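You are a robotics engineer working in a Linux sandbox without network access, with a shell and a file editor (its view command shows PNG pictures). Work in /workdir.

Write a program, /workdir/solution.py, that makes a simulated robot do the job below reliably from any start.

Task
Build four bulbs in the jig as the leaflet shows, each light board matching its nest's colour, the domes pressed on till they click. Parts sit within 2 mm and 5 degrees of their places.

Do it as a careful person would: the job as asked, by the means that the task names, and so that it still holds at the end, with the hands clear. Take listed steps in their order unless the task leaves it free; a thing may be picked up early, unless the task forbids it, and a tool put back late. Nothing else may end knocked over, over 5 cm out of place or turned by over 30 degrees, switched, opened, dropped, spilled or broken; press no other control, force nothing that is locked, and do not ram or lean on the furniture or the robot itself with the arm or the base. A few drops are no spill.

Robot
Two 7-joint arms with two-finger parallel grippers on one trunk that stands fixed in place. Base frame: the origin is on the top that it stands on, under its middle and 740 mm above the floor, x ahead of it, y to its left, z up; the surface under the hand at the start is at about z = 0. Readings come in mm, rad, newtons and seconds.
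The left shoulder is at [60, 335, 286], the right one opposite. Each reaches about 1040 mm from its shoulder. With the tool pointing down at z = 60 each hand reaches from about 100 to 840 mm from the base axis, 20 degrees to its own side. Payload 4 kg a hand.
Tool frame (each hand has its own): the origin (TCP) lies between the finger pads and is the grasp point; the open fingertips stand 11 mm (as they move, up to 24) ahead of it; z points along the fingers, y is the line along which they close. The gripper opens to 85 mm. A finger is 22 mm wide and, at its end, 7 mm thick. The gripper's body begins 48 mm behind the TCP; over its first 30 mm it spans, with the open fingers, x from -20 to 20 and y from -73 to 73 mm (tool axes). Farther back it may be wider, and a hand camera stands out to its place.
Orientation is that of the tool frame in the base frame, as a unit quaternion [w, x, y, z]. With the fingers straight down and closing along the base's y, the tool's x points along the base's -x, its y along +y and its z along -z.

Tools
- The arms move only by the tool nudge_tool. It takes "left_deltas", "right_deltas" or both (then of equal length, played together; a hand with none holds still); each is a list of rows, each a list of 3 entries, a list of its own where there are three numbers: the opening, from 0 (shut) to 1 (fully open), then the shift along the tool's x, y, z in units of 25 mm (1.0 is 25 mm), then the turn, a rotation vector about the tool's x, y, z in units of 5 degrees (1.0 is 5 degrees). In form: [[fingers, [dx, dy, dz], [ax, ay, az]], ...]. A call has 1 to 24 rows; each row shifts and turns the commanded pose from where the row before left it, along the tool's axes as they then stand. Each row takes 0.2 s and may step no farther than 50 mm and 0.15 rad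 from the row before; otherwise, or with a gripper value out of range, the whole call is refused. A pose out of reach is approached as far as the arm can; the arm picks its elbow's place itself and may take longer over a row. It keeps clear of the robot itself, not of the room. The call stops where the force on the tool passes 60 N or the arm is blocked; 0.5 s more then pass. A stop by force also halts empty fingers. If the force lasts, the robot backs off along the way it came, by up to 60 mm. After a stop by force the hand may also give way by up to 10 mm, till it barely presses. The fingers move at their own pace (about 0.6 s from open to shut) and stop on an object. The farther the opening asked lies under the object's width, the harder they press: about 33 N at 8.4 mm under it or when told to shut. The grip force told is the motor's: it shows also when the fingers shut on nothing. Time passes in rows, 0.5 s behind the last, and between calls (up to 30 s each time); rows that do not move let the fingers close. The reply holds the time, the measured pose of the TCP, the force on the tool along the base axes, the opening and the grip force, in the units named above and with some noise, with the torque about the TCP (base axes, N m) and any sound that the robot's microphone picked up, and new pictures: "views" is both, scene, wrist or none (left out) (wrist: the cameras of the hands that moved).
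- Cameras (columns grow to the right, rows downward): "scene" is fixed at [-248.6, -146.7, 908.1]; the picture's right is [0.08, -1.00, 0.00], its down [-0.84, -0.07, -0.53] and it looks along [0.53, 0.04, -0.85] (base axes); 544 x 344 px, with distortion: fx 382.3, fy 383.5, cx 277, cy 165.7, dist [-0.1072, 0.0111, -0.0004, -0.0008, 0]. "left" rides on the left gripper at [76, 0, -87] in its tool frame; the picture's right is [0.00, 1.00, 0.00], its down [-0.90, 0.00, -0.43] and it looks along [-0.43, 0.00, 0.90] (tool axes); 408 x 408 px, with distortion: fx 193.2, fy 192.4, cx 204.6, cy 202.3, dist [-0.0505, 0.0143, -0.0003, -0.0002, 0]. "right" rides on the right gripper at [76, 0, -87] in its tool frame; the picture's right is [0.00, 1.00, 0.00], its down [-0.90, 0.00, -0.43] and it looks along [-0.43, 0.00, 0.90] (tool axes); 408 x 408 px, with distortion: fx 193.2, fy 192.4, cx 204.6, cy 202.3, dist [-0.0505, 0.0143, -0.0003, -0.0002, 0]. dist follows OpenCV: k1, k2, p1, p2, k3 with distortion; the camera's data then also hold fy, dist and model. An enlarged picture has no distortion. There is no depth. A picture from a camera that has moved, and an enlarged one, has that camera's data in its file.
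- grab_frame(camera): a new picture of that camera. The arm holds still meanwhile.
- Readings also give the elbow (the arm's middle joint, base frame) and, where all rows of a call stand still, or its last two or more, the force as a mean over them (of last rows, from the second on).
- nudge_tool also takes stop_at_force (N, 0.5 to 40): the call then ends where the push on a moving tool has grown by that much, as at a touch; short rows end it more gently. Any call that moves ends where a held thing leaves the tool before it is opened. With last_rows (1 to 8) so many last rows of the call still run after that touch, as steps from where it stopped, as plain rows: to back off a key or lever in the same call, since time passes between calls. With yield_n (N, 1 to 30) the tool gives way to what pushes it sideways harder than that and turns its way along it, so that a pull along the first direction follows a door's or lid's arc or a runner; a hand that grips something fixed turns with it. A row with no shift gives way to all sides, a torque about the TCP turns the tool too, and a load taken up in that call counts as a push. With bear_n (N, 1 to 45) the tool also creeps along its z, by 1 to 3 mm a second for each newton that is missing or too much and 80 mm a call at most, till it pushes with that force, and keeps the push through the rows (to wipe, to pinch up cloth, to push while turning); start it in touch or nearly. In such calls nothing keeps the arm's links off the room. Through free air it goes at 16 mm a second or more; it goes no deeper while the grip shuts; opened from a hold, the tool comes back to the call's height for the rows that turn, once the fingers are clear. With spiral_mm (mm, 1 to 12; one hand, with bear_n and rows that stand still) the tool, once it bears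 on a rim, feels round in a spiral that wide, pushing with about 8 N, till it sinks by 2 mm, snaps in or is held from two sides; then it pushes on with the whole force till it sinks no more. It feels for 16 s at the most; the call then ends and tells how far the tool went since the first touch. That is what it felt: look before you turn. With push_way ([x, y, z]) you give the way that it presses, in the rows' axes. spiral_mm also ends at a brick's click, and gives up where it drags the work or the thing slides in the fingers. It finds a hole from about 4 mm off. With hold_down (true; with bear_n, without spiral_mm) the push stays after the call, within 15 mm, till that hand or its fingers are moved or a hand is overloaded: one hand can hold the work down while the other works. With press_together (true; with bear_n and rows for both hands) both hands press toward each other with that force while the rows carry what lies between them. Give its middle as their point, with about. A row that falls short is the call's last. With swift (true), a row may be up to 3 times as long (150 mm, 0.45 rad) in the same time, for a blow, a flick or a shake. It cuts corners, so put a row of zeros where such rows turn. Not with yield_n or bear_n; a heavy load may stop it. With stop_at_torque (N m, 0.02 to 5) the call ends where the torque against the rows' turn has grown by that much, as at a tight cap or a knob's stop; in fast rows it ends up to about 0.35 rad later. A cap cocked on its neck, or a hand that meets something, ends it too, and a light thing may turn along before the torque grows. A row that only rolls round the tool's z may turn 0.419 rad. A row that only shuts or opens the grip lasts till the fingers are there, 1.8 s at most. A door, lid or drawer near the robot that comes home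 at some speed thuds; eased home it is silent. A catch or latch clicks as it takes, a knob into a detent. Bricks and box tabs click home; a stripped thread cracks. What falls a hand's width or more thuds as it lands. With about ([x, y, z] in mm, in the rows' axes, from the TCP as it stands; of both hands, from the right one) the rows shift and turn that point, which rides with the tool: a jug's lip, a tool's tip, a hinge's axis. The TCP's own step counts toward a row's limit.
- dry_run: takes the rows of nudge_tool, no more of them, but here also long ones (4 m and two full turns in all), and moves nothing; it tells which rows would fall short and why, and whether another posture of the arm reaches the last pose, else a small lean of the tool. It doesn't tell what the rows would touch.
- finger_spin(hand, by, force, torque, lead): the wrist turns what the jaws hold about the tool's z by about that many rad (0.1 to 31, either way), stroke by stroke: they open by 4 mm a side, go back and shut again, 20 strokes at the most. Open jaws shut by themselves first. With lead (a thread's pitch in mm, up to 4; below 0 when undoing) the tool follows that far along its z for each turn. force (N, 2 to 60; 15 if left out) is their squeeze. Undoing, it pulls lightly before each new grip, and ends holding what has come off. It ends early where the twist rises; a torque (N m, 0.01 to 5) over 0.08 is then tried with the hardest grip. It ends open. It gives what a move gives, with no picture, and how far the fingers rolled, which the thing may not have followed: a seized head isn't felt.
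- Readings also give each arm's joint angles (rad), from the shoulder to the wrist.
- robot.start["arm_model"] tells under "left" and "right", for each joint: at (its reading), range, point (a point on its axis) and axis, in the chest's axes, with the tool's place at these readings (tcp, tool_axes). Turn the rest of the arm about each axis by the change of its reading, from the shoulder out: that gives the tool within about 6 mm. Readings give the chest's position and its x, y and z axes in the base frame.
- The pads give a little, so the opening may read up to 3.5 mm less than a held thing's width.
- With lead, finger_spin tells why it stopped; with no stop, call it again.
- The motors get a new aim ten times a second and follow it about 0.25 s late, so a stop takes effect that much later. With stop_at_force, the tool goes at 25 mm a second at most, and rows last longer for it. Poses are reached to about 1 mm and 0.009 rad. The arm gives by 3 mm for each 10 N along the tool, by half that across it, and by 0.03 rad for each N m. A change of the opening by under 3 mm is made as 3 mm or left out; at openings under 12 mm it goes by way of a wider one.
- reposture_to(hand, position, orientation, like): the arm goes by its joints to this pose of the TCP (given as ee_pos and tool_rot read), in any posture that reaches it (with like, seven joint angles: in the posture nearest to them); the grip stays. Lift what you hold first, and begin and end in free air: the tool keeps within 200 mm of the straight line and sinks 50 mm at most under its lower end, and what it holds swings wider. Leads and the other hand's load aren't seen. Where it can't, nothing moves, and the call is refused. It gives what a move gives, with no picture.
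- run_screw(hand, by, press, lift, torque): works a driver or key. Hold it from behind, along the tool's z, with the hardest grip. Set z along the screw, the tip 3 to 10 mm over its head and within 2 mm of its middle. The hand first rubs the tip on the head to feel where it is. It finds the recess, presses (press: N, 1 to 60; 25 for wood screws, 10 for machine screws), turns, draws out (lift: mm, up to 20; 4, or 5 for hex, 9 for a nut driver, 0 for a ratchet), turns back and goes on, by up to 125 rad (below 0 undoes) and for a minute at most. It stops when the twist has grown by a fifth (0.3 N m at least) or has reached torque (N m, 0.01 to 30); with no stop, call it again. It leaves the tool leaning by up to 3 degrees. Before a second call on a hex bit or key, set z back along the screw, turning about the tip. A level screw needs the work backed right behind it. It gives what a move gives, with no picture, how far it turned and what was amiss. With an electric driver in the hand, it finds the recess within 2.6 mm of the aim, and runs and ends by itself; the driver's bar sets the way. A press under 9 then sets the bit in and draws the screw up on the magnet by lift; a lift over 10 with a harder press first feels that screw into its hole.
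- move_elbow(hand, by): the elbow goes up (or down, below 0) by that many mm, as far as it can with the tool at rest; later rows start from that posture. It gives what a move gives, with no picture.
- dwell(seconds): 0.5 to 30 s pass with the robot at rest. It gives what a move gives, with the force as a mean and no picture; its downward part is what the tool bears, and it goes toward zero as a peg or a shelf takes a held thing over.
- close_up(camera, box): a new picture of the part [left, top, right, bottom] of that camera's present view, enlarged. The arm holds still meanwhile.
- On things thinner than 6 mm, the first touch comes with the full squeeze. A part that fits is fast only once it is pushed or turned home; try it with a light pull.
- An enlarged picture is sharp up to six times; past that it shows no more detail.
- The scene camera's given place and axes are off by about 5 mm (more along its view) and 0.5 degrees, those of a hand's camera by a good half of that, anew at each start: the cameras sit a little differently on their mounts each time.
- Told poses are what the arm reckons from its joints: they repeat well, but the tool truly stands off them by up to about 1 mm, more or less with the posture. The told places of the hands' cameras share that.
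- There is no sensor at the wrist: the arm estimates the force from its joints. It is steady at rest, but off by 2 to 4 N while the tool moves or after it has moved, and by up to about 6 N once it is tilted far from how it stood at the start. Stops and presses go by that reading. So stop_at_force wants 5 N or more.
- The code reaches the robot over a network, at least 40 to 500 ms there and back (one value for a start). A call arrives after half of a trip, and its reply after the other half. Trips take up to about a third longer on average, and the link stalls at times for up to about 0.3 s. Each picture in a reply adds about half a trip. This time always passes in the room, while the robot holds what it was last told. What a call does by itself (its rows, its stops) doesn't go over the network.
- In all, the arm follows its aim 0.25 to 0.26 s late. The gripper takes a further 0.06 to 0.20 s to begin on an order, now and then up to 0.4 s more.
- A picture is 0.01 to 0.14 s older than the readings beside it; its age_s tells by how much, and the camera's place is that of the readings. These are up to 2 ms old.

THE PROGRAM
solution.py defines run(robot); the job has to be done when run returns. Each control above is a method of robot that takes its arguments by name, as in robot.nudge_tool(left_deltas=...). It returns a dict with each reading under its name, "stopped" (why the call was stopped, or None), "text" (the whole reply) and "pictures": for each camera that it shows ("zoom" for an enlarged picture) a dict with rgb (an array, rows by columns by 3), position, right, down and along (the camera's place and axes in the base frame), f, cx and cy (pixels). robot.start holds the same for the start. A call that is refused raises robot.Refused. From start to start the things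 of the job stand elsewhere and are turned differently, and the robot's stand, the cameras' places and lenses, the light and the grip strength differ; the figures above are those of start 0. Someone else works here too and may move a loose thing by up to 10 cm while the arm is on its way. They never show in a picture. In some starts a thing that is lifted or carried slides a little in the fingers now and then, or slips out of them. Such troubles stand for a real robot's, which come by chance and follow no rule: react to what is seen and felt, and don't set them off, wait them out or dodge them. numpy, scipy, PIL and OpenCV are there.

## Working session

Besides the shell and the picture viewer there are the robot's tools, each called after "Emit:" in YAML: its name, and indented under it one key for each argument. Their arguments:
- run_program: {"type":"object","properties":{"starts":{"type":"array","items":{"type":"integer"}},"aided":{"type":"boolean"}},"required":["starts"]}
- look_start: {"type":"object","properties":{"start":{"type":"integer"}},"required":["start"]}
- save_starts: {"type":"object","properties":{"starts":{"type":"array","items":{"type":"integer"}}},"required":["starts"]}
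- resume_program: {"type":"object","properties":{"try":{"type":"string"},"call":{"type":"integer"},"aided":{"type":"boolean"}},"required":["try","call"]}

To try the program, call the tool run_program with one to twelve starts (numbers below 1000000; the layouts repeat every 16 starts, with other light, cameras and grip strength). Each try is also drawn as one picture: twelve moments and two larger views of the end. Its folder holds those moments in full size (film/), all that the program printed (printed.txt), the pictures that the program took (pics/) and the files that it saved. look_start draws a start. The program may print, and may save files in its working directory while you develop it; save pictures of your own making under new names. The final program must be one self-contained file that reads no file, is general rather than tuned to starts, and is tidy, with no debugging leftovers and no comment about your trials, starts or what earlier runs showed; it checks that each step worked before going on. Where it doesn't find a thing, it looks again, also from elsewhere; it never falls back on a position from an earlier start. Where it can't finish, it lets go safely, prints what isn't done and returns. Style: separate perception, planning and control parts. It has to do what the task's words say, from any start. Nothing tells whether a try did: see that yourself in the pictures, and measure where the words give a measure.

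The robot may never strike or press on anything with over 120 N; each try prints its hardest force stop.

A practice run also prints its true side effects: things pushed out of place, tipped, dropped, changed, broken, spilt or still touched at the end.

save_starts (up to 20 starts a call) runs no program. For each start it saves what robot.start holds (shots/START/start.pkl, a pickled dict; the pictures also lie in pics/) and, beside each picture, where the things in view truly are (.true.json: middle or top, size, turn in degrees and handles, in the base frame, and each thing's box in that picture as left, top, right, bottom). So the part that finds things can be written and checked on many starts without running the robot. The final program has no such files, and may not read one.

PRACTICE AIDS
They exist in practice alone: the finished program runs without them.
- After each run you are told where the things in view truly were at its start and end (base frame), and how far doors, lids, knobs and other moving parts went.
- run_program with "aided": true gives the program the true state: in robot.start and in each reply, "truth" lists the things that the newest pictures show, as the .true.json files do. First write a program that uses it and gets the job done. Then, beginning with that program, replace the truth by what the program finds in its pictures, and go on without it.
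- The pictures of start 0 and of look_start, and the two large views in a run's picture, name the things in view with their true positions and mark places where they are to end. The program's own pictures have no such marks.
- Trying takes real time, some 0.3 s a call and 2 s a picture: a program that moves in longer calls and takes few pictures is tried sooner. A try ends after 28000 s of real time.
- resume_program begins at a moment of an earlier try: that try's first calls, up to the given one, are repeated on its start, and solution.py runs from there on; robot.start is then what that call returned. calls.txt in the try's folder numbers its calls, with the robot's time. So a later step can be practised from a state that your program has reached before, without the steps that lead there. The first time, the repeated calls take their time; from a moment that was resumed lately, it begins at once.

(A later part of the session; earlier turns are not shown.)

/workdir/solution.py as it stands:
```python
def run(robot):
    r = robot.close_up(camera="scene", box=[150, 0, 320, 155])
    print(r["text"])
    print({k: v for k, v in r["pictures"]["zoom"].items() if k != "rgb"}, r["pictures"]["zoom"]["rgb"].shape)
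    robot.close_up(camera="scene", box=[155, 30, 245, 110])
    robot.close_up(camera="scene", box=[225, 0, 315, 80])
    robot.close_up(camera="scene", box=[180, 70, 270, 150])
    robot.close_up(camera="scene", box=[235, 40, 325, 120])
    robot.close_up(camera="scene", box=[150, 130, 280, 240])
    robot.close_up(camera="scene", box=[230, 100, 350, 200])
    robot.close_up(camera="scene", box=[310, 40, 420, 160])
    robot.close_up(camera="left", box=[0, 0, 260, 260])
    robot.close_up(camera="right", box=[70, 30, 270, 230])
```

View /tmp/m0.png

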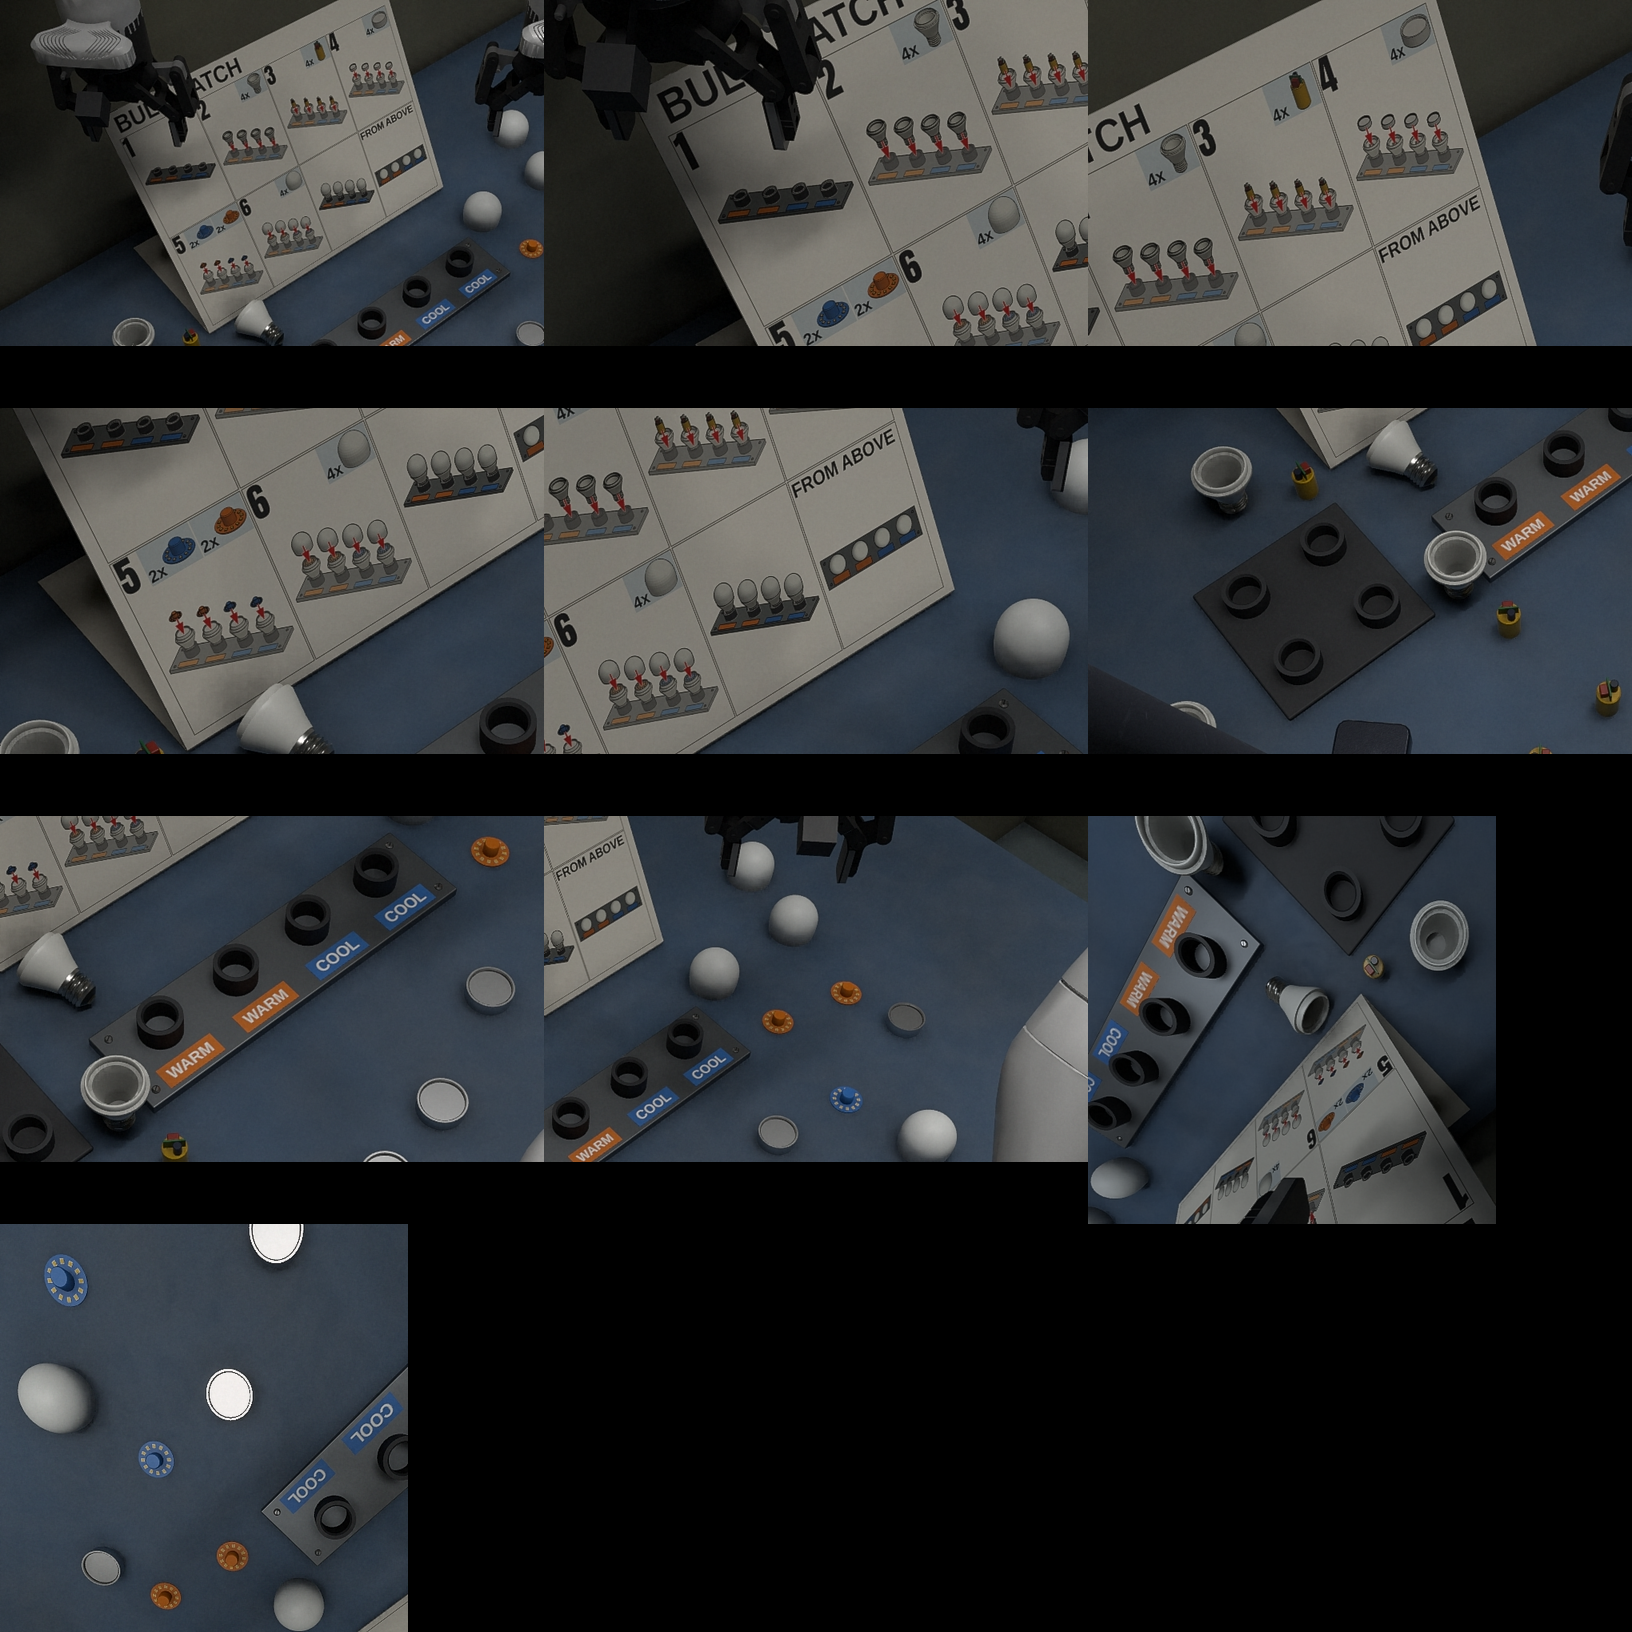

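```bash
mkdir -p /workdir/dev; cd /workdir
cat > dev/base.py <<'EOF'
import numpy as np, time, pickle
from scipy.spatial.transform import Rotation as Rot
def quat_R(q): return Rot.from_quat([q[1],q[2],q[3],q[0]]).as_matrix()
def R_quat(R):
    x,y,z,w=Rot.from_matrix(R).as_quat(); return [float(w),float(x),float(y),float(z)]
DOWN=np.diag([-1.,1.,-1.])
def ori(yaw,pitch=0.0):
    return Rot.from_euler('z',yaw,degrees=True).as_matrix()@DOWN@Rot.from_euler('y',pitch,degrees=True).as_matrix()
class Bot:
    def __init__(s,robot):
        s.r=robot; s.last=dict(robot.start); s.grip={'left':1.0,'right':1.0}
    def pose(s,h): return np.array(s.last[h+'_ee_pos'],float),quat_R(s.last[h+'_tool_rot'])
    def upd(s,r):
        s.last.update(r); return r
    def rows(s,h,pts,step=45,turn=0.14):
        p,R=s.pose(h); rows=[]
        for p1,R1 in pts:
            p1=np.array(p1,float)
            rv=Rot.from_matrix(R.T@R1).as_rotvec()
            n=int(max(1,np.ceil(np.linalg.norm(p1-p)/step),np.ceil(np.linalg.norm(rv)/turn)))
            d=(p1-p)/n
            for i in range(n):
                rows.append([s.grip[h],(R.T@d/25).tolist(),(np.degrees(rv/n)/5).tolist()])
                R=R@Rot.from_rotvec(rv/n).as_matrix()
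            p=p1
        return rows
    def go(s,h,*pts,step=45,**kw):
        rows=s.rows(h,pts,step)
        for i in range(0,len(rows),24):
            t=time.time()
            r=s.upd(s.r.nudge_tool(**{h+'_deltas':rows[i:i+24]},**kw))
            if r['stopped']: print('STOP',r['stopped']); break
        p,R=s.pose(h)
        print(h,'to',np.round(pts[-1][0],1),'err',np.round(p-pts[-1][0],2),np.round(np.degrees(Rot.from_matrix(R.T@pts[-1][1]).as_rotvec()),2),'q',s.last[h+'_joint angles'],'F',s.last[h+'_force'],'t',s.last['clock'])
        return r
    def setgrip(s,h,g,n=1):
        s.grip[h]=g
        r=s.upd(s.r.nudge_tool(**{h+'_deltas':[[g,[0,0,0],[0,0,0]]]*n}))
        print('grip',g,r[h+'_width'],r[h+'_grip_force'],r['clock'])
        return r
    def campose(s,target,yaw,elev,dist,offs=0):
        # tool pose whose camera looks at target from heading yaw, elevation elev (deg), axis offset offs
        R=ori(yaw,0)
        R=ori(yaw,-(90-25.5-elev)-offs)
        c=np.array(target,float)-dist*np.array([np.cos(np.radians(yaw))*np.cos(np.radians(elev)),np.sin(np.radians(yaw))*np.cos(np.radians(elev)),-np.sin(np.radians(elev))])
        return c-R@np.array([76,0,-87.]),R
    def zoom(s,h,target,half):
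        p,R=s.pose(h)
        c=p+R@np.array([76,0,-87.]); d=R.T@(np.array(target,float)-c)
        x=d@[0,1,0]; y=d@[-0.9023,0,-0.431]; z=d@[-0.431,0,0.9023]
        u=204+193*x/z; v=203+193*y/z; w=max(34,193*half/z)
        u=np.clip(u,w,408-w); v=np.clip(v,w,408-w)
        r=s.r.close_up(camera=h,box=[int(u-w),int(v-w),int(u+w),int(v+w)])
        return r
EOF
cat dev/base.py > solution.py; cat >> solution.py <<'EOF'
def run(robot):
    b=Bot(robot)
    print(ori(0,10)[:,2])
    t=time.time()
    r=b.go('right',([400,-300,250],ori(0)),views='wrist'); print(r['text']); print(r.keys())
    for name,tg,half in [('board',[442,-400,5],25),('sink',[386,-325,7],28),('housing',[243,-34,31],42),('driver',[209,-81,20],28)]:
        for yaw,el in [(0,64.5),(0,88)] if name in('board','sink') else [(70,64.5),(70,88)]:
            p,R=b.campose(tg,yaw,el,220)
            b.go('right',(p,R))
            b.zoom('right',tg,half)
    print(time.time()-t)
    r=robot.dry_run(right_deltas=[[1,[0,0,0],[0,0,0]],[1,[-30,0,0],[0,0,0]]]); print(r)
    r=robot.dry_run(right_deltas=[[1,[0,0,-1],[0,0,0]]]); print(r)
    r=robot.grab_frame(camera='right'); print(r['text'],r.keys())
    print([a for a in dir(robot) if not a.startswith('_')])
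EOF
```

```text
(no output)
```

Emit:
run_program:
  starts: [0]

```text
start 0: the program ran to its end; ended at 14 s after 20 calls; force stops 0; side effects: none; picture: runs/003_start0/film.png
truly, at the start (base frame, mm): bulb housing middle [363.0, 26.0, 19.0], turned -38.0 degrees; lamp driver middle [145.0, -168.0, 20.0], turned -166.0 degrees; heat sink middle [207.0, -242.0, 7.0], turned 104.0 degrees; orange light board middle [543.0, -331.0, 7.0], turned 112.0 degrees; bulb housing middle [243.0, -34.0, 31.0], turned 42.0 degrees; lamp driver middle [84.0, -119.0, 20.0], turned 6.0 degrees; heat sink middle [275.0, -285.0, 7.0], turned -92.0 degrees; orange light board middle [591.0, -409.0, 7.0], turned -157.0 degrees; bulb housing middle [73.0, 154.0, 31.0], turned 31.0 degrees; lamp driver middle [209.0, -81.0, 20.0], turned 100.0 degrees; heat sink middle [386.0, -325.0, 7.0], turned -152.0 degrees; blue light board middle [304.0, -454.0, 7.0], turned -91.0 degrees; bulb housing middle [312.0, 179.0, 31.0], turned -57.0 degrees; lamp driver middle [333.0, 116.0, 20.0], turned 39.0 degrees; heat sink middle [552.0, -470.0, 7.0], turned -141.0 degrees; blue light board middle [442.0, -400.0, 7.0], turned -29.0 degrees
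truly, at the end (base frame, mm): bulb housing middle [363.0, 26.0, 19.0], turned -38.0 degrees; lamp driver middle [145.0, -168.0, 20.0], turned -166.0 degrees; heat sink middle [207.0, -242.0, 7.0], turned 104.0 degrees; bulb housing middle [243.0, -34.0, 31.0], turned 42.0 degrees; lamp driver middle [84.0, -119.0, 20.0], turned 6.0 degrees; heat sink middle [275.0, -285.0, 7.0], turned -92.0 degrees; bulb housing middle [73.0, 154.0, 31.0], turned 31.0 degrees; lamp driver middle [209.0, -81.0, 20.0], turned 100.0 degrees; heat sink middle [386.0, -325.0, 7.0], turned -152.0 degrees; bulb housing middle [312.0, 179.0, 31.0], turned -57.0 degrees; lamp driver middle [333.0, 116.0, 20.0], turned 39.0 degrees; heat sink middle [552.0, -470.0, 7.0], turned -141.0 degrees; bulb dome middle [771.0, -303.0, 22.0], turned 64.0 degrees; bulb dome middle [390.0, -475.0, 22.0], turned 118.0 degrees; bulb dome middle [595.0, -260.0, 22.0], turned -162.0 degrees; bulb dome middle [685.0, -351.0, 22.0], turned -134.0 degrees

right_width: 85.1
right_grip_force: 0.2
right_joint angles: [-0.922, 0.628, -1.578, 1.873, 0.656, 1.332, 2.3]
right_elbow: [197.0, -530.0, 629.8]
right joints allow a turn about the tool's z of: [6.109, -1.396]
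chest position: [0.1, 0.1, 285.8]
chest axes: [[1.0, 0.0, 0.0], [0.0, 1.0, 0.0], [0.0, 0.0, 1.0]]
dict_keys(['stopped', 'text', 'clock', 'left_ee_pos', 'left_tool_rot', 'left_force', 'left_moment', 'left_width', 'left_grip_force', 'left_joint angles', 'left_elbow', 'right_ee_pos', 'right_tool_rot', 'right_force', 'right_moment', 'right_width', 'right_grip_force', 'right_joint angles', 'right_elbow', "right joints allow a turn about the tool's z of", 'chest position', 'chest axes', 'pictures'])
right to [ 423.3 -400.   116.6] err [ 0.01  0.6  -0.27] [ 0.57 -0.34 -0.11] q [-0.998, 0.88, -1.323, 2.004, 0.967, 1.115, 2.372] F [-0.2, -2.0, -1.6] t 2.6
right to [ 469.3 -400.   114.8] err [0.27 0.3  1.02] [-0.34  0.18 -0.07] q [-0.672, 1.077, -1.145, 1.452, 0.787, 1.609, 2.592] F [-1.6, -1.5, -1.0] t 4.0
right to [ 367.3 -325.   118.6] err [-0.69  0.1  -0.67] [-0.46  0.11  0.23] q [-0.867, 0.756, -1.351, 2.203, 0.937, 0.995, 2.1] F [-0.2, -1.9, -0.7] t 5.5
right to [ 413.3 -325.   116.8] err [ 0.27 -0.6   0.12] [ 0.67 -0.04  0.14] q [-0.635, 1.021, -1.196, 1.677, 0.714, 1.478, 2.386] F [-0.4, -1.5, -2.7] t 6.8
right to [236.6 -51.6 142.6] err [-0.7  -0.22 -0.87] [-0.15 -0.38  0.05] q [0.106, 0.84, -1.473, 2.096, 0.937, 1.169, 2.335] F [0.5, -2.1, -1.7] t 9.6
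right to [252.3  -8.3 140.8] err [-0.15 -0.18  0.02] [0.42 0.14 0.13] q [0.449, 1.033, -1.251, 1.583, 0.768, 1.62, 2.532] F [-0.7, -0.9, -2.5] t 10.9
right to [202.6 -98.6 131.6] err [ 0.5  -0.12  0.33] [-0.54  0.18  0.21] q [0.037, 0.775, -1.527, 2.285, 0.942, 1.063, 2.231] F [0.9, -0.9, -2.0] t 12.4
right to [218.3 -55.3 129.8] err [ 0.05  0.72 -0.58] [ 0.47 -0.29 -0.05] q [0.389, 0.995, -1.272, 1.792, 0.742, 1.506, 2.435] F [0.3, -3.1, -4.3] t 13.7
13.427469491958618
{'stopped': None, 'text': 'right hand would fall short: row 2 (row 2: the arm would meet the other arm; short by 680.0 mm and 0.0 rad; no clear posture reaches the last pose from here)', 'right hand would fall short': 'row 2 (row 2: the arm would meet the other arm; short by 680.0 mm and 0.0 rad; no clear posture reaches the last pose from here)', 'pictures': {}}
{'stopped': None, 'text': 'every row is in reach', 'every row is in reach': '', 'pictures': {}}
taken dict_keys(['stopped', 'text', 'taken', 'pictures'])
['Refused', 'start']
```

```bash
cd /workdir; cat > dev/mont.py <<'EOF'
import sys,glob
from PIL import Image, ImageDraw
def mont(fs,out,cols=4,size=None):
    ims=[Image.open(f).convert('RGB') for f in fs]
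    if size: ims=[i.resize((size,int(size*i.height/i.width)),Image.LANCZOS) for i in ims]
    w=max(i.width for i in ims); h=max(i.height for i in ims)
    rows=(len(ims)+cols-1)//cols
    W=Image.new('RGB',(w*cols,h*rows))
    d=ImageDraw.Draw(W)
    for k,(i,f) in enumerate(zip(ims,fs)):
        W.paste(i,((k%cols)*w,(k//cols)*h)); d.text(((k%cols)*w+2,(k//cols)*h+2),f.split('/')[-1][:-4],fill=(255,255,0))
    W.save(out)
if __name__=='__main__':
    cols=int(sys.argv[1]); size=int(sys.argv[2]) or None
    mont(sys.argv[3:],'/tmp/m.png',cols,size)
EOF
d=$(ls -d runs/* | tail -1); cat $d/printed.txt; python3 dev/mont.py 4 0 $d/pics/*zoom.png
```

```text
[-0.17364818  0.         -0.98480775]
right to [ 400 -300  250] err [-0.4  0.1 -0.2] [-0.23  0.23 -0.11] q [-0.922, 0.628, -1.578, 1.873, 0.656, 1.332, 2.3] F [1.4, -0.2, -1.3] t 1.0
clock: 1.0
left_ee_pos: [433.8, 152.3, 276.6]
left_tool_rot: [0.0, 0.0, 1.0, 0.0]
left_force: [-0.1, -0.1, -0.1]
left_moment: [0.02, -0.01, 0.0]
left_width: 85.1
left_grip_force: 0.1
left_joint angles: [-0.049, 0.358, -0.679, 1.607, 0.232, 1.258, 2.471]
left_elbow: [203.1, 344.0, 681.0]
right_ee_pos: [399.6, -299.9, 249.8]
right_tool_rot: [0.002, 0.001, 1.0, -0.002]
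right_force: [1.4, -0.2, -1.3]
right_moment: [0.0, 0.12, 0.14]
right_width: 85.1
right_grip_force: 0.2
right_joint angles: [-0.922, 0.628, -1.578, 1.873, 0.656, 1.332, 2.3]
right_elbow: [197.0, -530.0, 629.8]
right joints allow a turn about the tool's z of: [6.109, -1.396]
chest position: [0.1, 0.1, 285.8]
chest axes: [[1.0, 0.0, 0.0], [0.0, 1.0, 0.0], [0.0, 0.0, 1.0]]
dict_keys(['stopped', 'text', 'clock', 'left_ee_pos', 'left_tool_rot', 'left_force', 'left_moment', 'left_width', 'left_grip_force', 'left_joint angles', 'left_elbow', 'right_ee_pos', 'right_tool_rot', 'right_force', 'right_moment', 'right_width', 'right_grip_force', 'right_joint angles', 'right_elbow', "right joints allow a turn about the tool's z of", 'chest position', 'chest axes', 'pictures'])
right to [ 423.3 -400.   116.6] err [ 0.01  0.6  -0.27] [ 0.57 -0.34 -0.11] q [-0.998, 0.88, -1.323, 2.004, 0.967, 1.115, 2.372] F [-0.2, -2.0, -1.6] t 2.6
right to [ 469.3 -400.   114.8] err [0.27 0.3  1.02] [-0.34  0.18 -0.07] q [-0.672, 1.077, -1.145, 1.452, 0.787, 1.609, 2.592] F [-1.6, -1.5, -1.0] t 4.0
right to [ 367.3 -325.   118.6] err [-0.69  0.1  -0.67] [-0.46  0.11  0.23] q [-0.867, 0.756, -1.351, 2.203, 0.937, 0.995, 2.1] F [-0.2, -1.9, -0.7] t 5.5
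right to [ 413.3 -325.   116.8] err [ 0.27 -0.6   0.12] [ 0.67 -0.04  0.14] q [-0.635, 1.021, -1.196, 1.677, 0.714, 1.478, 2.386] F [-0.4, -1.5, -2.7] t 6.8
right to [236.6 -51.6 142.6] err [-0.7  -0.22 -0.87] [-0.15 -0.38  0.05] q [0.106, 0.84, -1.473, 2.096, 0.937, 1.169, 2.335] F [0.5, -2.1, -1.7] t 9.6
right to [252.3  -8.3 140.8] err [-0.15 -0.18  0.02] [0.42 0.14 0.13] q [0.449, 1.033, -1.251, 1.583, 0.768, 1.62, 2.532] F [-0.7, -0.9, -2.5] t 10.9
right to [202.6 -98.6 131.6] err [ 0.5  -0.12  0.33] [-0.54  0.18  0.21] q [0.037, 0.775, -1.527, 2.285, 0.942, 1.063, 2.231] F [0.9, -0.9, -2.0] t 12.4
right to [218.3 -55.3 129.8] err [ 0.05  0.72 -0.58] [ 0.47 -0.29 -0.05] q [0.389, 0.995, -1.272, 1.792, 0.742, 1.506, 2.435] F [0.3, -3.1, -4.3] t 13.7
13.427469491958618
{'stopped': None, 'text': 'right hand would fall short: row 2 (row 2: the arm would meet the other arm; short by 680.0 mm and 0.0 rad; no clear posture reaches the last pose from here)', 'right hand would fall short': 'row 2 (row 2: the arm would meet the other arm; short by 680.0 mm and 0.0 rad; no clear posture reaches the last pose from here)', 'pictures': {}}
{'stopped': None, 'text': 'every row is in reach', 'every row is in reach': '', 'pictures': {}}
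taken dict_keys(['stopped', 'text', 'taken', 'pictures'])
['Refused', 'start']
```

View /tmp/m.png

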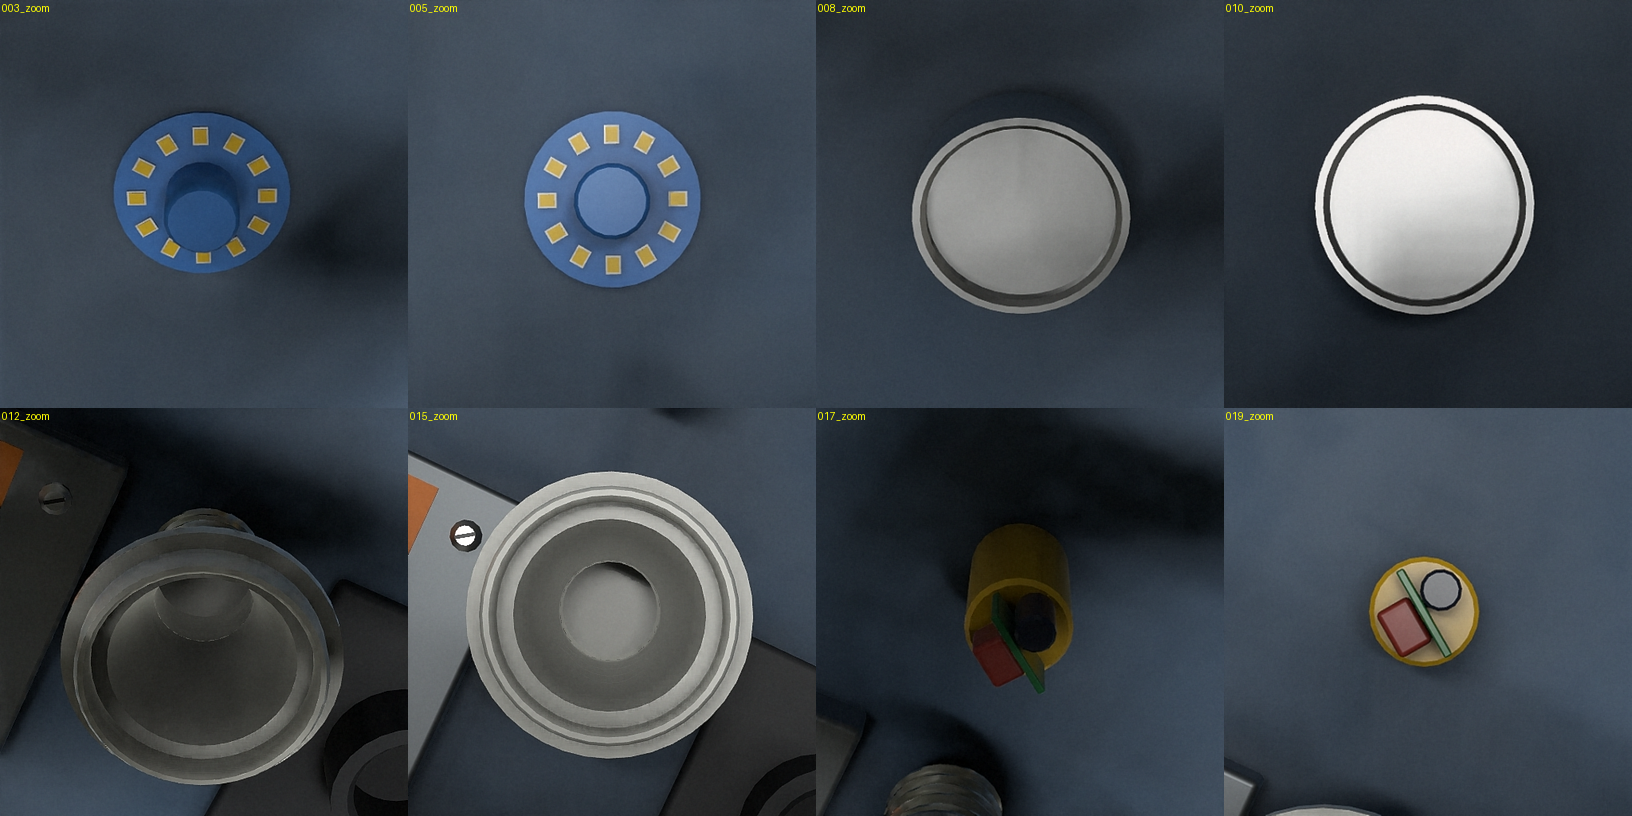

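```bash
cd /workdir; cat dev/base.py > solution.py; cat >> solution.py <<'EOF'
def run(robot):
    b=Bot(robot)
    V=np.array([400,-230,250.])
    p,R=b.campose(V-[0,0,25],-90,0,230)
    b.go('left',([380,100,330],ori(-90)),(p,R))
    # fingertip reach by touching the table
    b.go('right',([470,-520,100],ori(0)))
    for w in (85,55,40,20,14):
        b.setgrip('right',w/85)
        b.go('right',([470,-520,32],ori(0)))
        r=b.go('right',([470,-520,0],ori(0)),step=2,stop_at_force=5)
    b.go('right',([470,-520,100],ori(0)))
    for name,tg,z,w,half,yaw in [('board',[442,-400],28,14,25,0),('sink',[386,-325],30,40,30,0),('dome',[390,-475],36,54,40,0),('driver',[209,-81],44,20,32,50),('housing',[243,-34],66,52,45,50)]:
        b.setgrip('right',min(1,(w+16)/85))
        b.go('right',(tg+[150],ori(yaw)))
        b.go('right',(tg+[z],ori(yaw)))
        b.setgrip('right',max(0,(w-8)/85),2)
        b.go('right',(tg+[150],ori(yaw)),(V,ori(90)))
        robot.close_up(camera='right',box=[124,190,284,350])
        b.zoom('left',V-[0,0,z-(31 if name=='housing' else 15)],half)
        b.go('right',(V,ori(90,-35)))
        b.zoom('left',V+ori(90,-35)@[0,0,z-(31 if name=='housing' else 15)],half)
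        b.go('right',(V,ori(90)),(tg+[150],ori(yaw)),(tg+[z+1],ori(yaw)))
        b.setgrip('right',min(1,(w+16)/85))
        b.go('right',(tg+[150],ori(yaw)))
    for yaw,el in [(40,50),(40,88),(-20,50)]:
        p,R=b.campose([470,-200,20],yaw,el,230)
        b.go('right',(p,R))
        b.zoom('right',[470,-200,20],70)
EOF
```

```text
(no output)
```

Emit:
run_program:
  starts: [0]

```text
start 0: the program ran to its end; ended at 122 s after 84 calls; force stops 0; side effects: none; picture: runs/004_start0/film.png
truly, at the start (base frame, mm): bulb housing middle [363.0, 26.0, 19.0], turned -38.0 degrees; lamp driver middle [145.0, -168.0, 20.0], turned -166.0 degrees; heat sink middle [207.0, -242.0, 7.0], turned 104.0 degrees; orange light board middle [543.0, -331.0, 7.0], turned 112.0 degrees; bulb housing middle [243.0, -34.0, 31.0], turned 42.0 degrees; lamp driver middle [84.0, -119.0, 20.0], turned 6.0 degrees; heat sink middle [275.0, -285.0, 7.0], turned -92.0 degrees; orange light board middle [591.0, -409.0, 7.0], turned -157.0 degrees; bulb housing middle [73.0, 154.0, 31.0], turned 31.0 degrees; lamp driver middle [209.0, -81.0, 20.0], turned 100.0 degrees; heat sink middle [386.0, -325.0, 7.0], turned -152.0 degrees; blue light board middle [304.0, -454.0, 7.0], turned -91.0 degrees; bulb housing middle [312.0, 179.0, 31.0], turned -57.0 degrees; lamp driver middle [333.0, 116.0, 20.0], turned 39.0 degrees; heat sink middle [552.0, -470.0, 7.0], turned -141.0 degrees; blue light board middle [442.0, -400.0, 7.0], turned -29.0 degrees
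truly, at the end (base frame, mm): bulb housing middle [363.0, 26.0, 19.0], turned -38.0 degrees; lamp driver middle [145.0, -168.0, 20.0], turned -166.0 degrees; heat sink middle [207.0, -242.0, 7.0], turned 104.0 degrees; orange light board middle [543.0, -331.0, 7.0], turned 112.0 degrees; bulb housing middle [243.0, -34.0, 31.0], turned 42.0 degrees; lamp driver middle [84.0, -119.0, 20.0], turned 6.0 degrees; heat sink middle [275.0, -285.0, 7.0], turned -92.0 degrees; orange light board middle [591.0, -409.0, 7.0], turned -157.0 degrees; bulb housing middle [73.0, 154.0, 31.0], turned 31.0 degrees; lamp driver middle [209.0, -78.0, 20.0], turned 101.0 degrees; heat sink middle [386.0, -324.0, 7.0], turned -150.0 degrees; blue light board middle [304.0, -454.0, 7.0], turned -91.0 degrees; bulb housing middle [312.0, 179.0, 31.0], turned -57.0 degrees; lamp driver middle [333.0, 116.0, 20.0], turned 39.0 degrees; heat sink middle [552.0, -470.0, 7.0], turned -141.0 degrees; blue light board middle [445.0, -400.0, 7.0], turned -31.0 degrees
847, 2.0, 1.175, 1.676, 2.299] F [-0.6, -0.7, -3.9] t 80.8
grip 0.4235294117647059 35.7 0.1 82.0
right to [209 -81 150] err [-1.1 -0.4 -0.1] [ 0.15 -0.06  0.05] q [0.065, 0.942, -1.693, 2.201, 0.983, 1.3, 1.792] F [0.9, -2.0, -2.4] t 84.8
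right to [209 -81  44] err [-0.5 -0.7  0.1] [ 0.2  -0.16  0.05] q [0.192, 1.11, -1.401, 2.328, 1.323, 1.14, 1.59] F [-0.9, 0.6, -0.5] t 86.0
grip 0.1411764705882353 19.8 22.9 87.9
right to [ 400. -230.  250.] err [-1.2  1.1  0.9] [-0.49  0.   -0.32] q [-0.408, 1.283, -2.194, 1.845, 1.08, 2.051, 3.056] F [-1.2, -1.4, -1.9] t 90.7
right to [ 400. -230.  250.] err [-2.   0.3  0.4] [ -0.13 -14.3    0.13] q [-0.49, 1.541, -2.512, 1.934, 1.127, 2.051, 3.063] F [-0.8, -0.9, -0.3] t 92.4
right to [209 -81  45] err [0.2 2.1 0.7] [ 0.1   0.05 -0.35] q [0.209, 1.031, -1.33, 2.323, 1.297, 1.044, 1.616] F [-1.3, -1.8, -1.2] t 95.8
grip 0.4235294117647059 36.5 0.0 96.8
right to [209 -81 150] err [ 0.5  0.1 -0.4] [ 0.1   0.05 -0.31] q [0.047, 0.867, -1.63, 2.201, 0.948, 1.215, 1.854] F [0.0, -1.6, -2.9] t 98.2
grip 0.8 68.4 0.0 99.2
right to [243 -34 150] err [ 0.3  0.1 -0.7] [ 0.04 -0.36  0.16] q [0.134, 0.923, -1.539, 2.026, 0.977, 1.281, 1.957] F [-1.7, -2.7, -1.2] t 100.2
right to [243 -34  66] err [ 0.2 -0.3  0.6] [-0.25  0.26  0.05] q [0.209, 1.045, -1.365, 2.136, 1.208, 1.141, 1.801] F [-1.0, -1.4, -1.8] t 101.4
grip 0.5176470588235295 51.3 19.5 103.3
right to [ 400. -230.  250.] err [-1.6  0.5  0.2] [-0.16 -0.32 -0.65] q [-0.408, 1.281, -2.189, 1.843, 1.077, 2.053, 3.053] F [-0.9, -0.9, -2.3] t 106.0
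right to [ 400. -230.  250.] err [-0.9  1.1 -0.3] [  0.26 -13.97  -0.25] q [-0.492, 1.546, -2.51, 1.927, 1.127, 2.049, 3.067] F [-0.2, -2.8, -1.2] t 107.8
right to [243 -34  67] err [ 0.2  0.8 -0.1] [-0.2   0.16 -0.2 ] q [0.201, 1.189, -1.504, 2.129, 1.276, 1.323, 1.731] F [-0.1, -0.8, -0.7] t 111.0
grip 0.8 68.4 0.0 112.0
right to [243 -34 150] err [-0.2 -0.6  0. ] [-0.16 -0.2  -0.2 ] q [0.147, 1.059, -1.674, 2.032, 1.065, 1.435, 1.841] F [-0.2, -1.1, -4.2] t 113.2
right to [ 429.8 -233.7  131. ] err [ 0.6   2.13 -1.59] [ 0.21 -0.14  0.42] q [-0.691, 1.276, -1.819, 2.173, 1.372, 1.428, 2.313] F [-0.6, 0.6, -0.3] t 115.9
right to [ 490.7 -182.7  139.8] err [ 0.83 -0.64  0.33] [ 0.13  0.32 -0.22] q [-0.122, 1.23, -1.414, 1.276, 1.026, 1.895, 2.693] F [-0.4, -0.1, -1.8] t 118.4
right to [ 420.7 -182.1  131. ] err [-0.29  0.45  0.31] [ 0.27 -0.32 -0.12] q [-0.302, 0.761, -1.292, 2.108, 1.175, 1.086, 1.169] F [-0.3, -0.6, -2.5] t 121.8
```

```bash
cd /workdir; d=$(ls -d runs/* | tail -1); grep -E "grip|STOP|470 -520 +0" $d/printed.txt | cut -c1-200; python3 dev/mont.py 5 0 $(ls $d/pics/*zoom.png | awk 'NR<=15{a[(NR-1)%3]=a[(NR-1)%3]" "$0} NR>15{a[3]=a[3]" "$0} END{print a[0],a[1],a[2],a[3]}')
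```

```text
STOP stopped in row 10 (left hand): the arm was blocked (upper arm on something outside); the commanded pose is now the measured one
grip 1.0 85.1 0.1 6.9
STOP stopped in row 12 (right hand): the force on the tool changed by as much as was asked; the commanded pose now lies on the row's line, as far along as the tool got
right to [ 470 -520    0] err [ 0.6 -0.1 10.8] [ 0.    0.11 -0.11] q [-1.08, 1.159, -1.15, 1.813, 1.229, 1.093, 2.578] F [0.0, 0.1, 1.8] t 11.0
grip 0.6470588235294118 56.6 5.3 12.2
STOP stopped in row 1 (right hand): the held thing left the tool; the commanded pose is now the measured one
STOP stopped in row 4 (right hand): the force on the tool changed by as much as was asked; the commanded pose now lies on the row's line, as far along as the tool got
right to [ 470 -520    0] err [-2.1  0.6 19.6] [ 0.    0.11 -0.11] q [-1.087, 1.14, -1.161, 1.82, 1.21, 1.098, 2.585] F [-1.1, -1.2, -0.9] t 14.6
grip 0.47058823529411764 40.7 1.0 15.8
STOP stopped in row 5 (right hand): the force on the tool changed by as much as was asked; the commanded pose now lies on the row's line, as far along as the tool got
right to [ 470 -520    0] err [-0.6  0.5 22.3] [ 0.    0.11 -0.11] q [-1.084, 1.134, -1.161, 1.813, 1.201, 1.101, 2.59] F [-0.4, -0.2, -0.4] t 18.3
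grip 0.23529411764705882 20.1 0.1 19.5
STOP stopped in row 5 (right hand): the force on the tool changed by as much as was asked; the commanded pose now lies on the row's line, as far along as the tool got
right to [ 470 -520    0] err [ 0.3  0.3 23.9] [ 0.11 -0.11  0.34] q [-1.084, 1.133, -1.162, 1.808, 1.194, 1.105, 2.608] F [-1.1, -1.9, -0.7] t 22.0
grip 0.16470588235294117 14.4 0.2 23.2
STOP stopped in row 6 (right hand): the force on the tool changed by as much as was asked; the commanded pose now lies on the row's line, as far along as the tool got
right to [ 470 -520    0] err [-0.4  0.6 23.9] [ 0.11 -0.11  0.46] q [-1.082, 1.129, -1.159, 1.81, 1.19, 1.101, 2.606] F [0.1, 0.2, -0.3] t 25.8
grip 0.35294117647058826 30.4 0.1 27.8
grip 0.07058823529411765 14.1 23.2 31.9
grip 0.35294117647058826 29.6 0.0 43.0
grip 0.6588235294117647 55.5 0.0 45.4
grip 0.3764705882352941 39.5 25.6 49.2
grip 0.6588235294117647 55.5 0.1 60.1
grip 0.8235294117647058 69.5 0.1 62.3
grip 0.5411764705882353 52.8 19.1 68.3
grip 0.8235294117647058 70.7 0.1 79.5
grip 0.4235294117647059 35.7 0.1 82.0
grip 0.1411764705882353 19.8 22.9 87.9
grip 0.4235294117647059 36.5 0.0 96.8
grip 0.8 68.4 0.0 99.2
grip 0.5176470588235295 51.3 19.5 103.3
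grip 0.8 68.4 0.0 112.0
```

View /tmp/m.png

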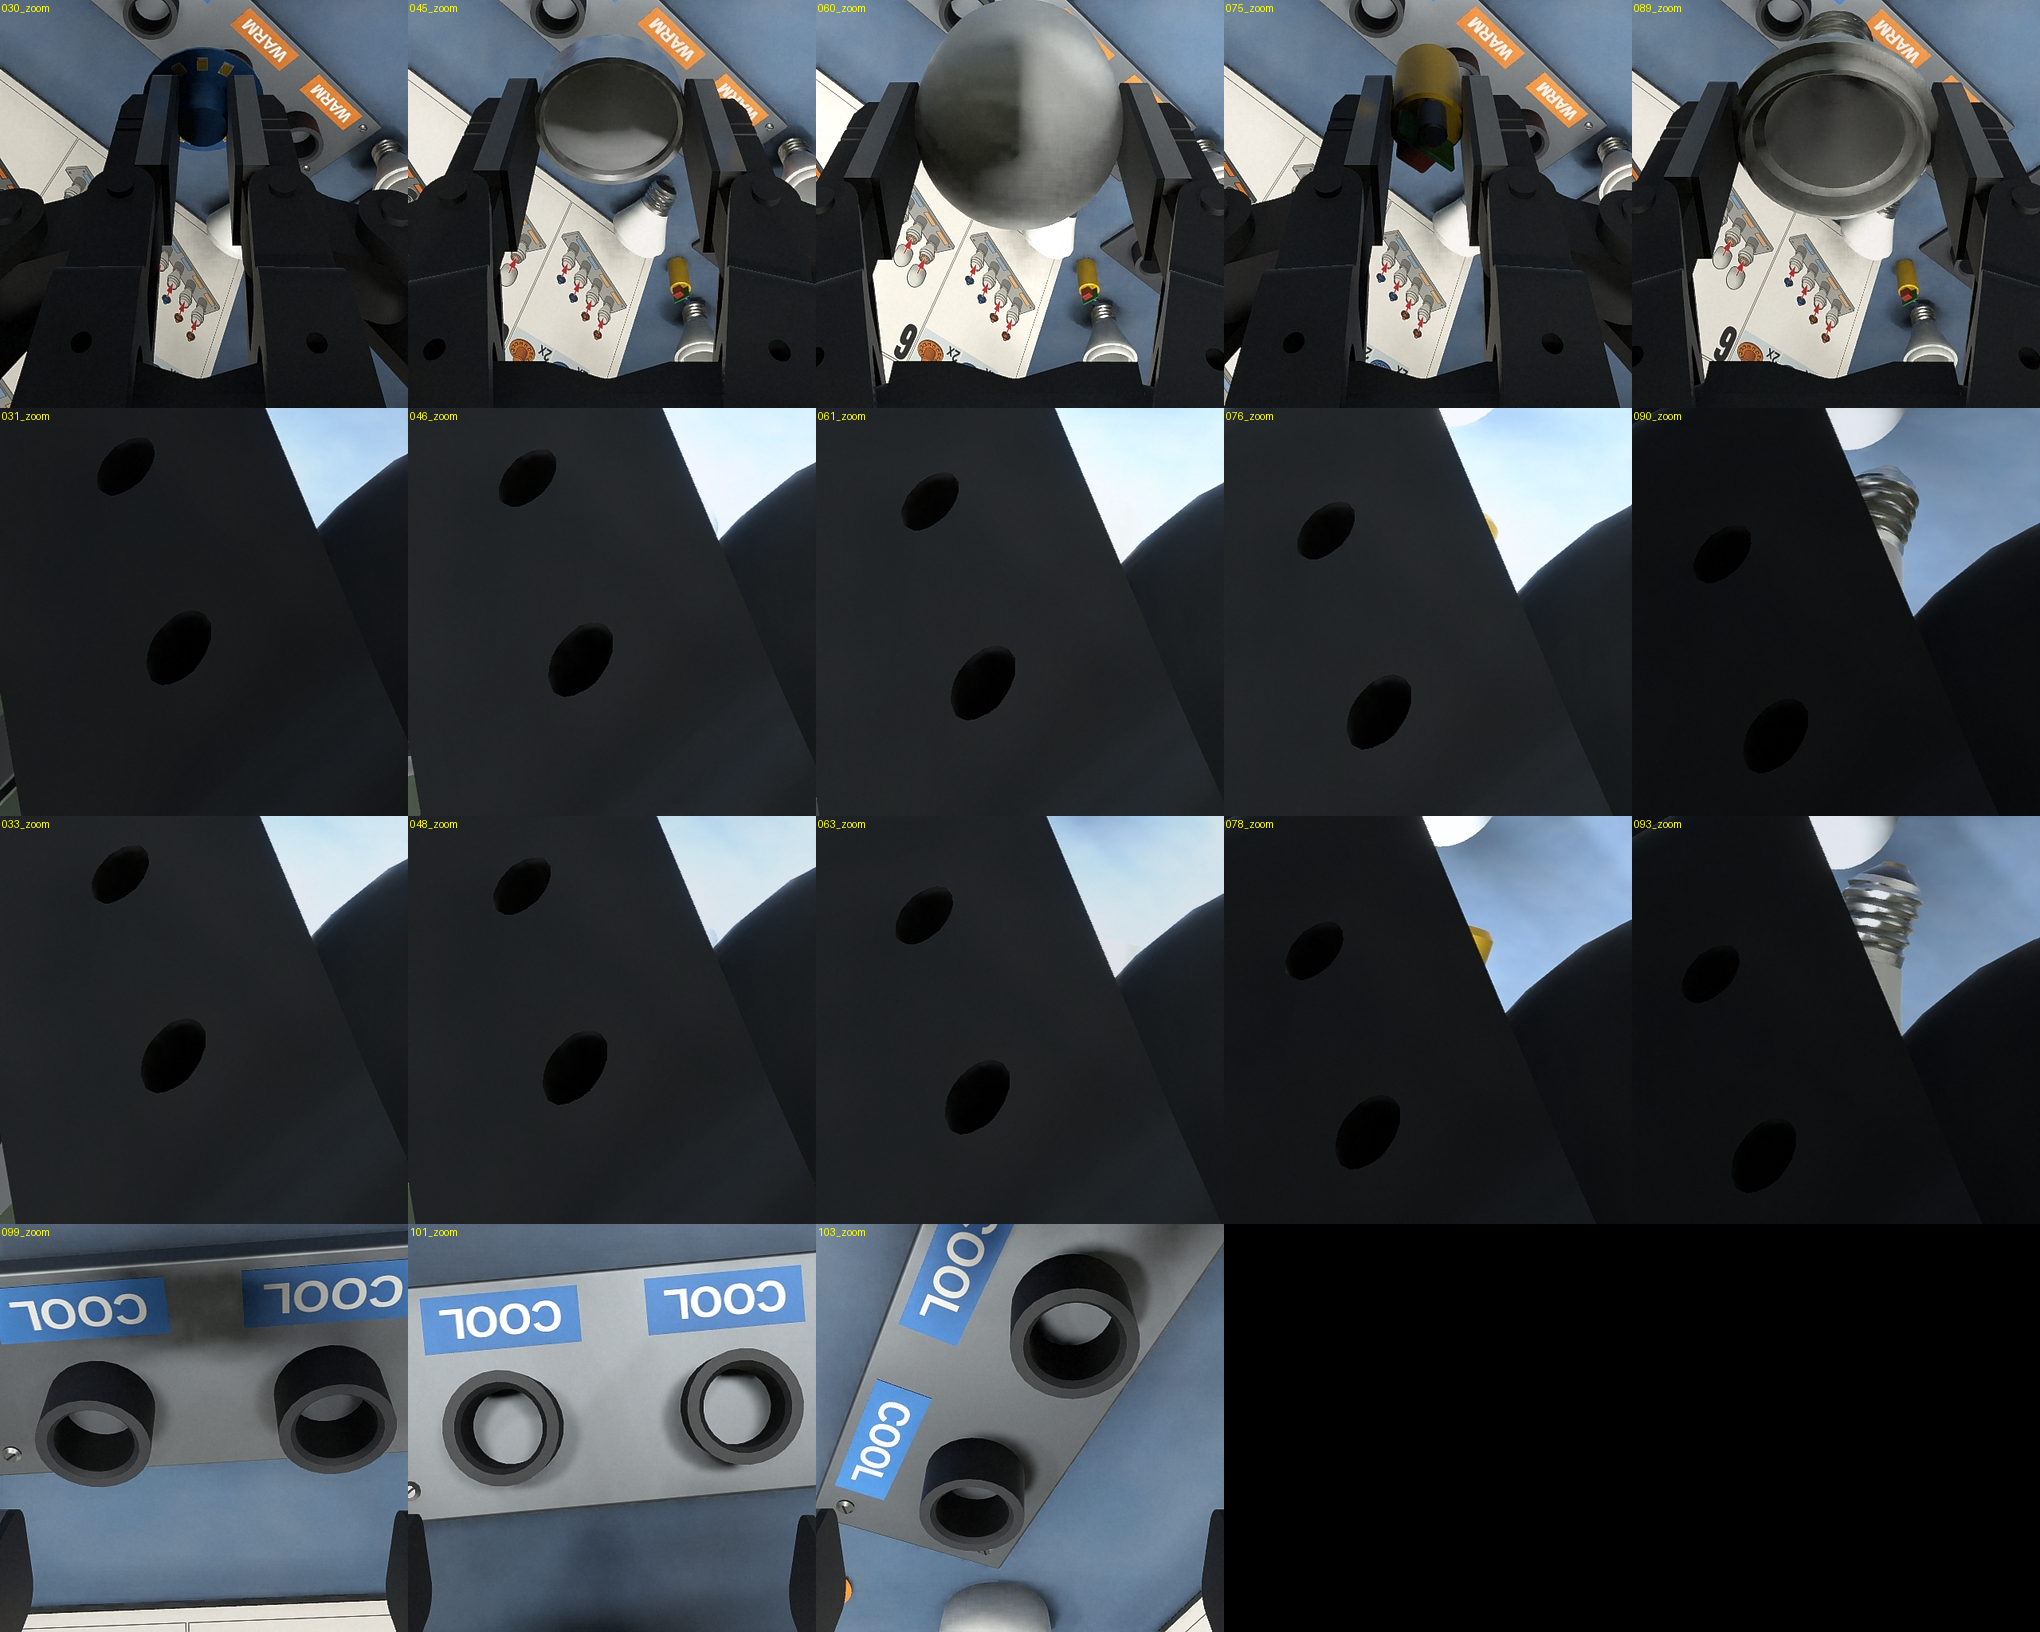

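```bash
cd /workdir; d=$(ls -d runs/* | tail -1); head -4 $d/printed.txt | cut -c1-300; ls $d/film; python3 -c "
from PIL import Image
print(Image.open('$d/film.png').size, Image.open('$d/film/'+sorted(__import__('os').listdir('$d/film'))[2]).size)"
```

```text
STOP stopped in row 10 (left hand): the arm was blocked (upper arm on something outside); the commanded pose is now the measured one
left to [ 400.  -111.2  256.1] err [ -4.4  227.14  60.46] [ 15.56 -62.79  23.37] q [-0.304, 0.592, -1.466, 1.562, 0.599, 1.51, 3.072] F [0.5, 0.5, 1.3] t 2.6
right to [ 470 -520  100] err [0.6 1.6 0.2] [-0.11  0.   -0.11] q [-1.121, 1.023, -1.283, 1.759, 1.056, 1.23, 2.674] F [-1.4, -2.1, -1.9] t 5.3
grip 1.0 85.1 0.1 6.9
00_0s.png
01_11s.png
02_22s.png
03_28s.png
04_42s.png
05_53s.png
06_64s.png
07_78s.png
08_91s.png
09_96s.png
10_108s.png
11_122s.png
(1280, 1000) (640, 400)
```

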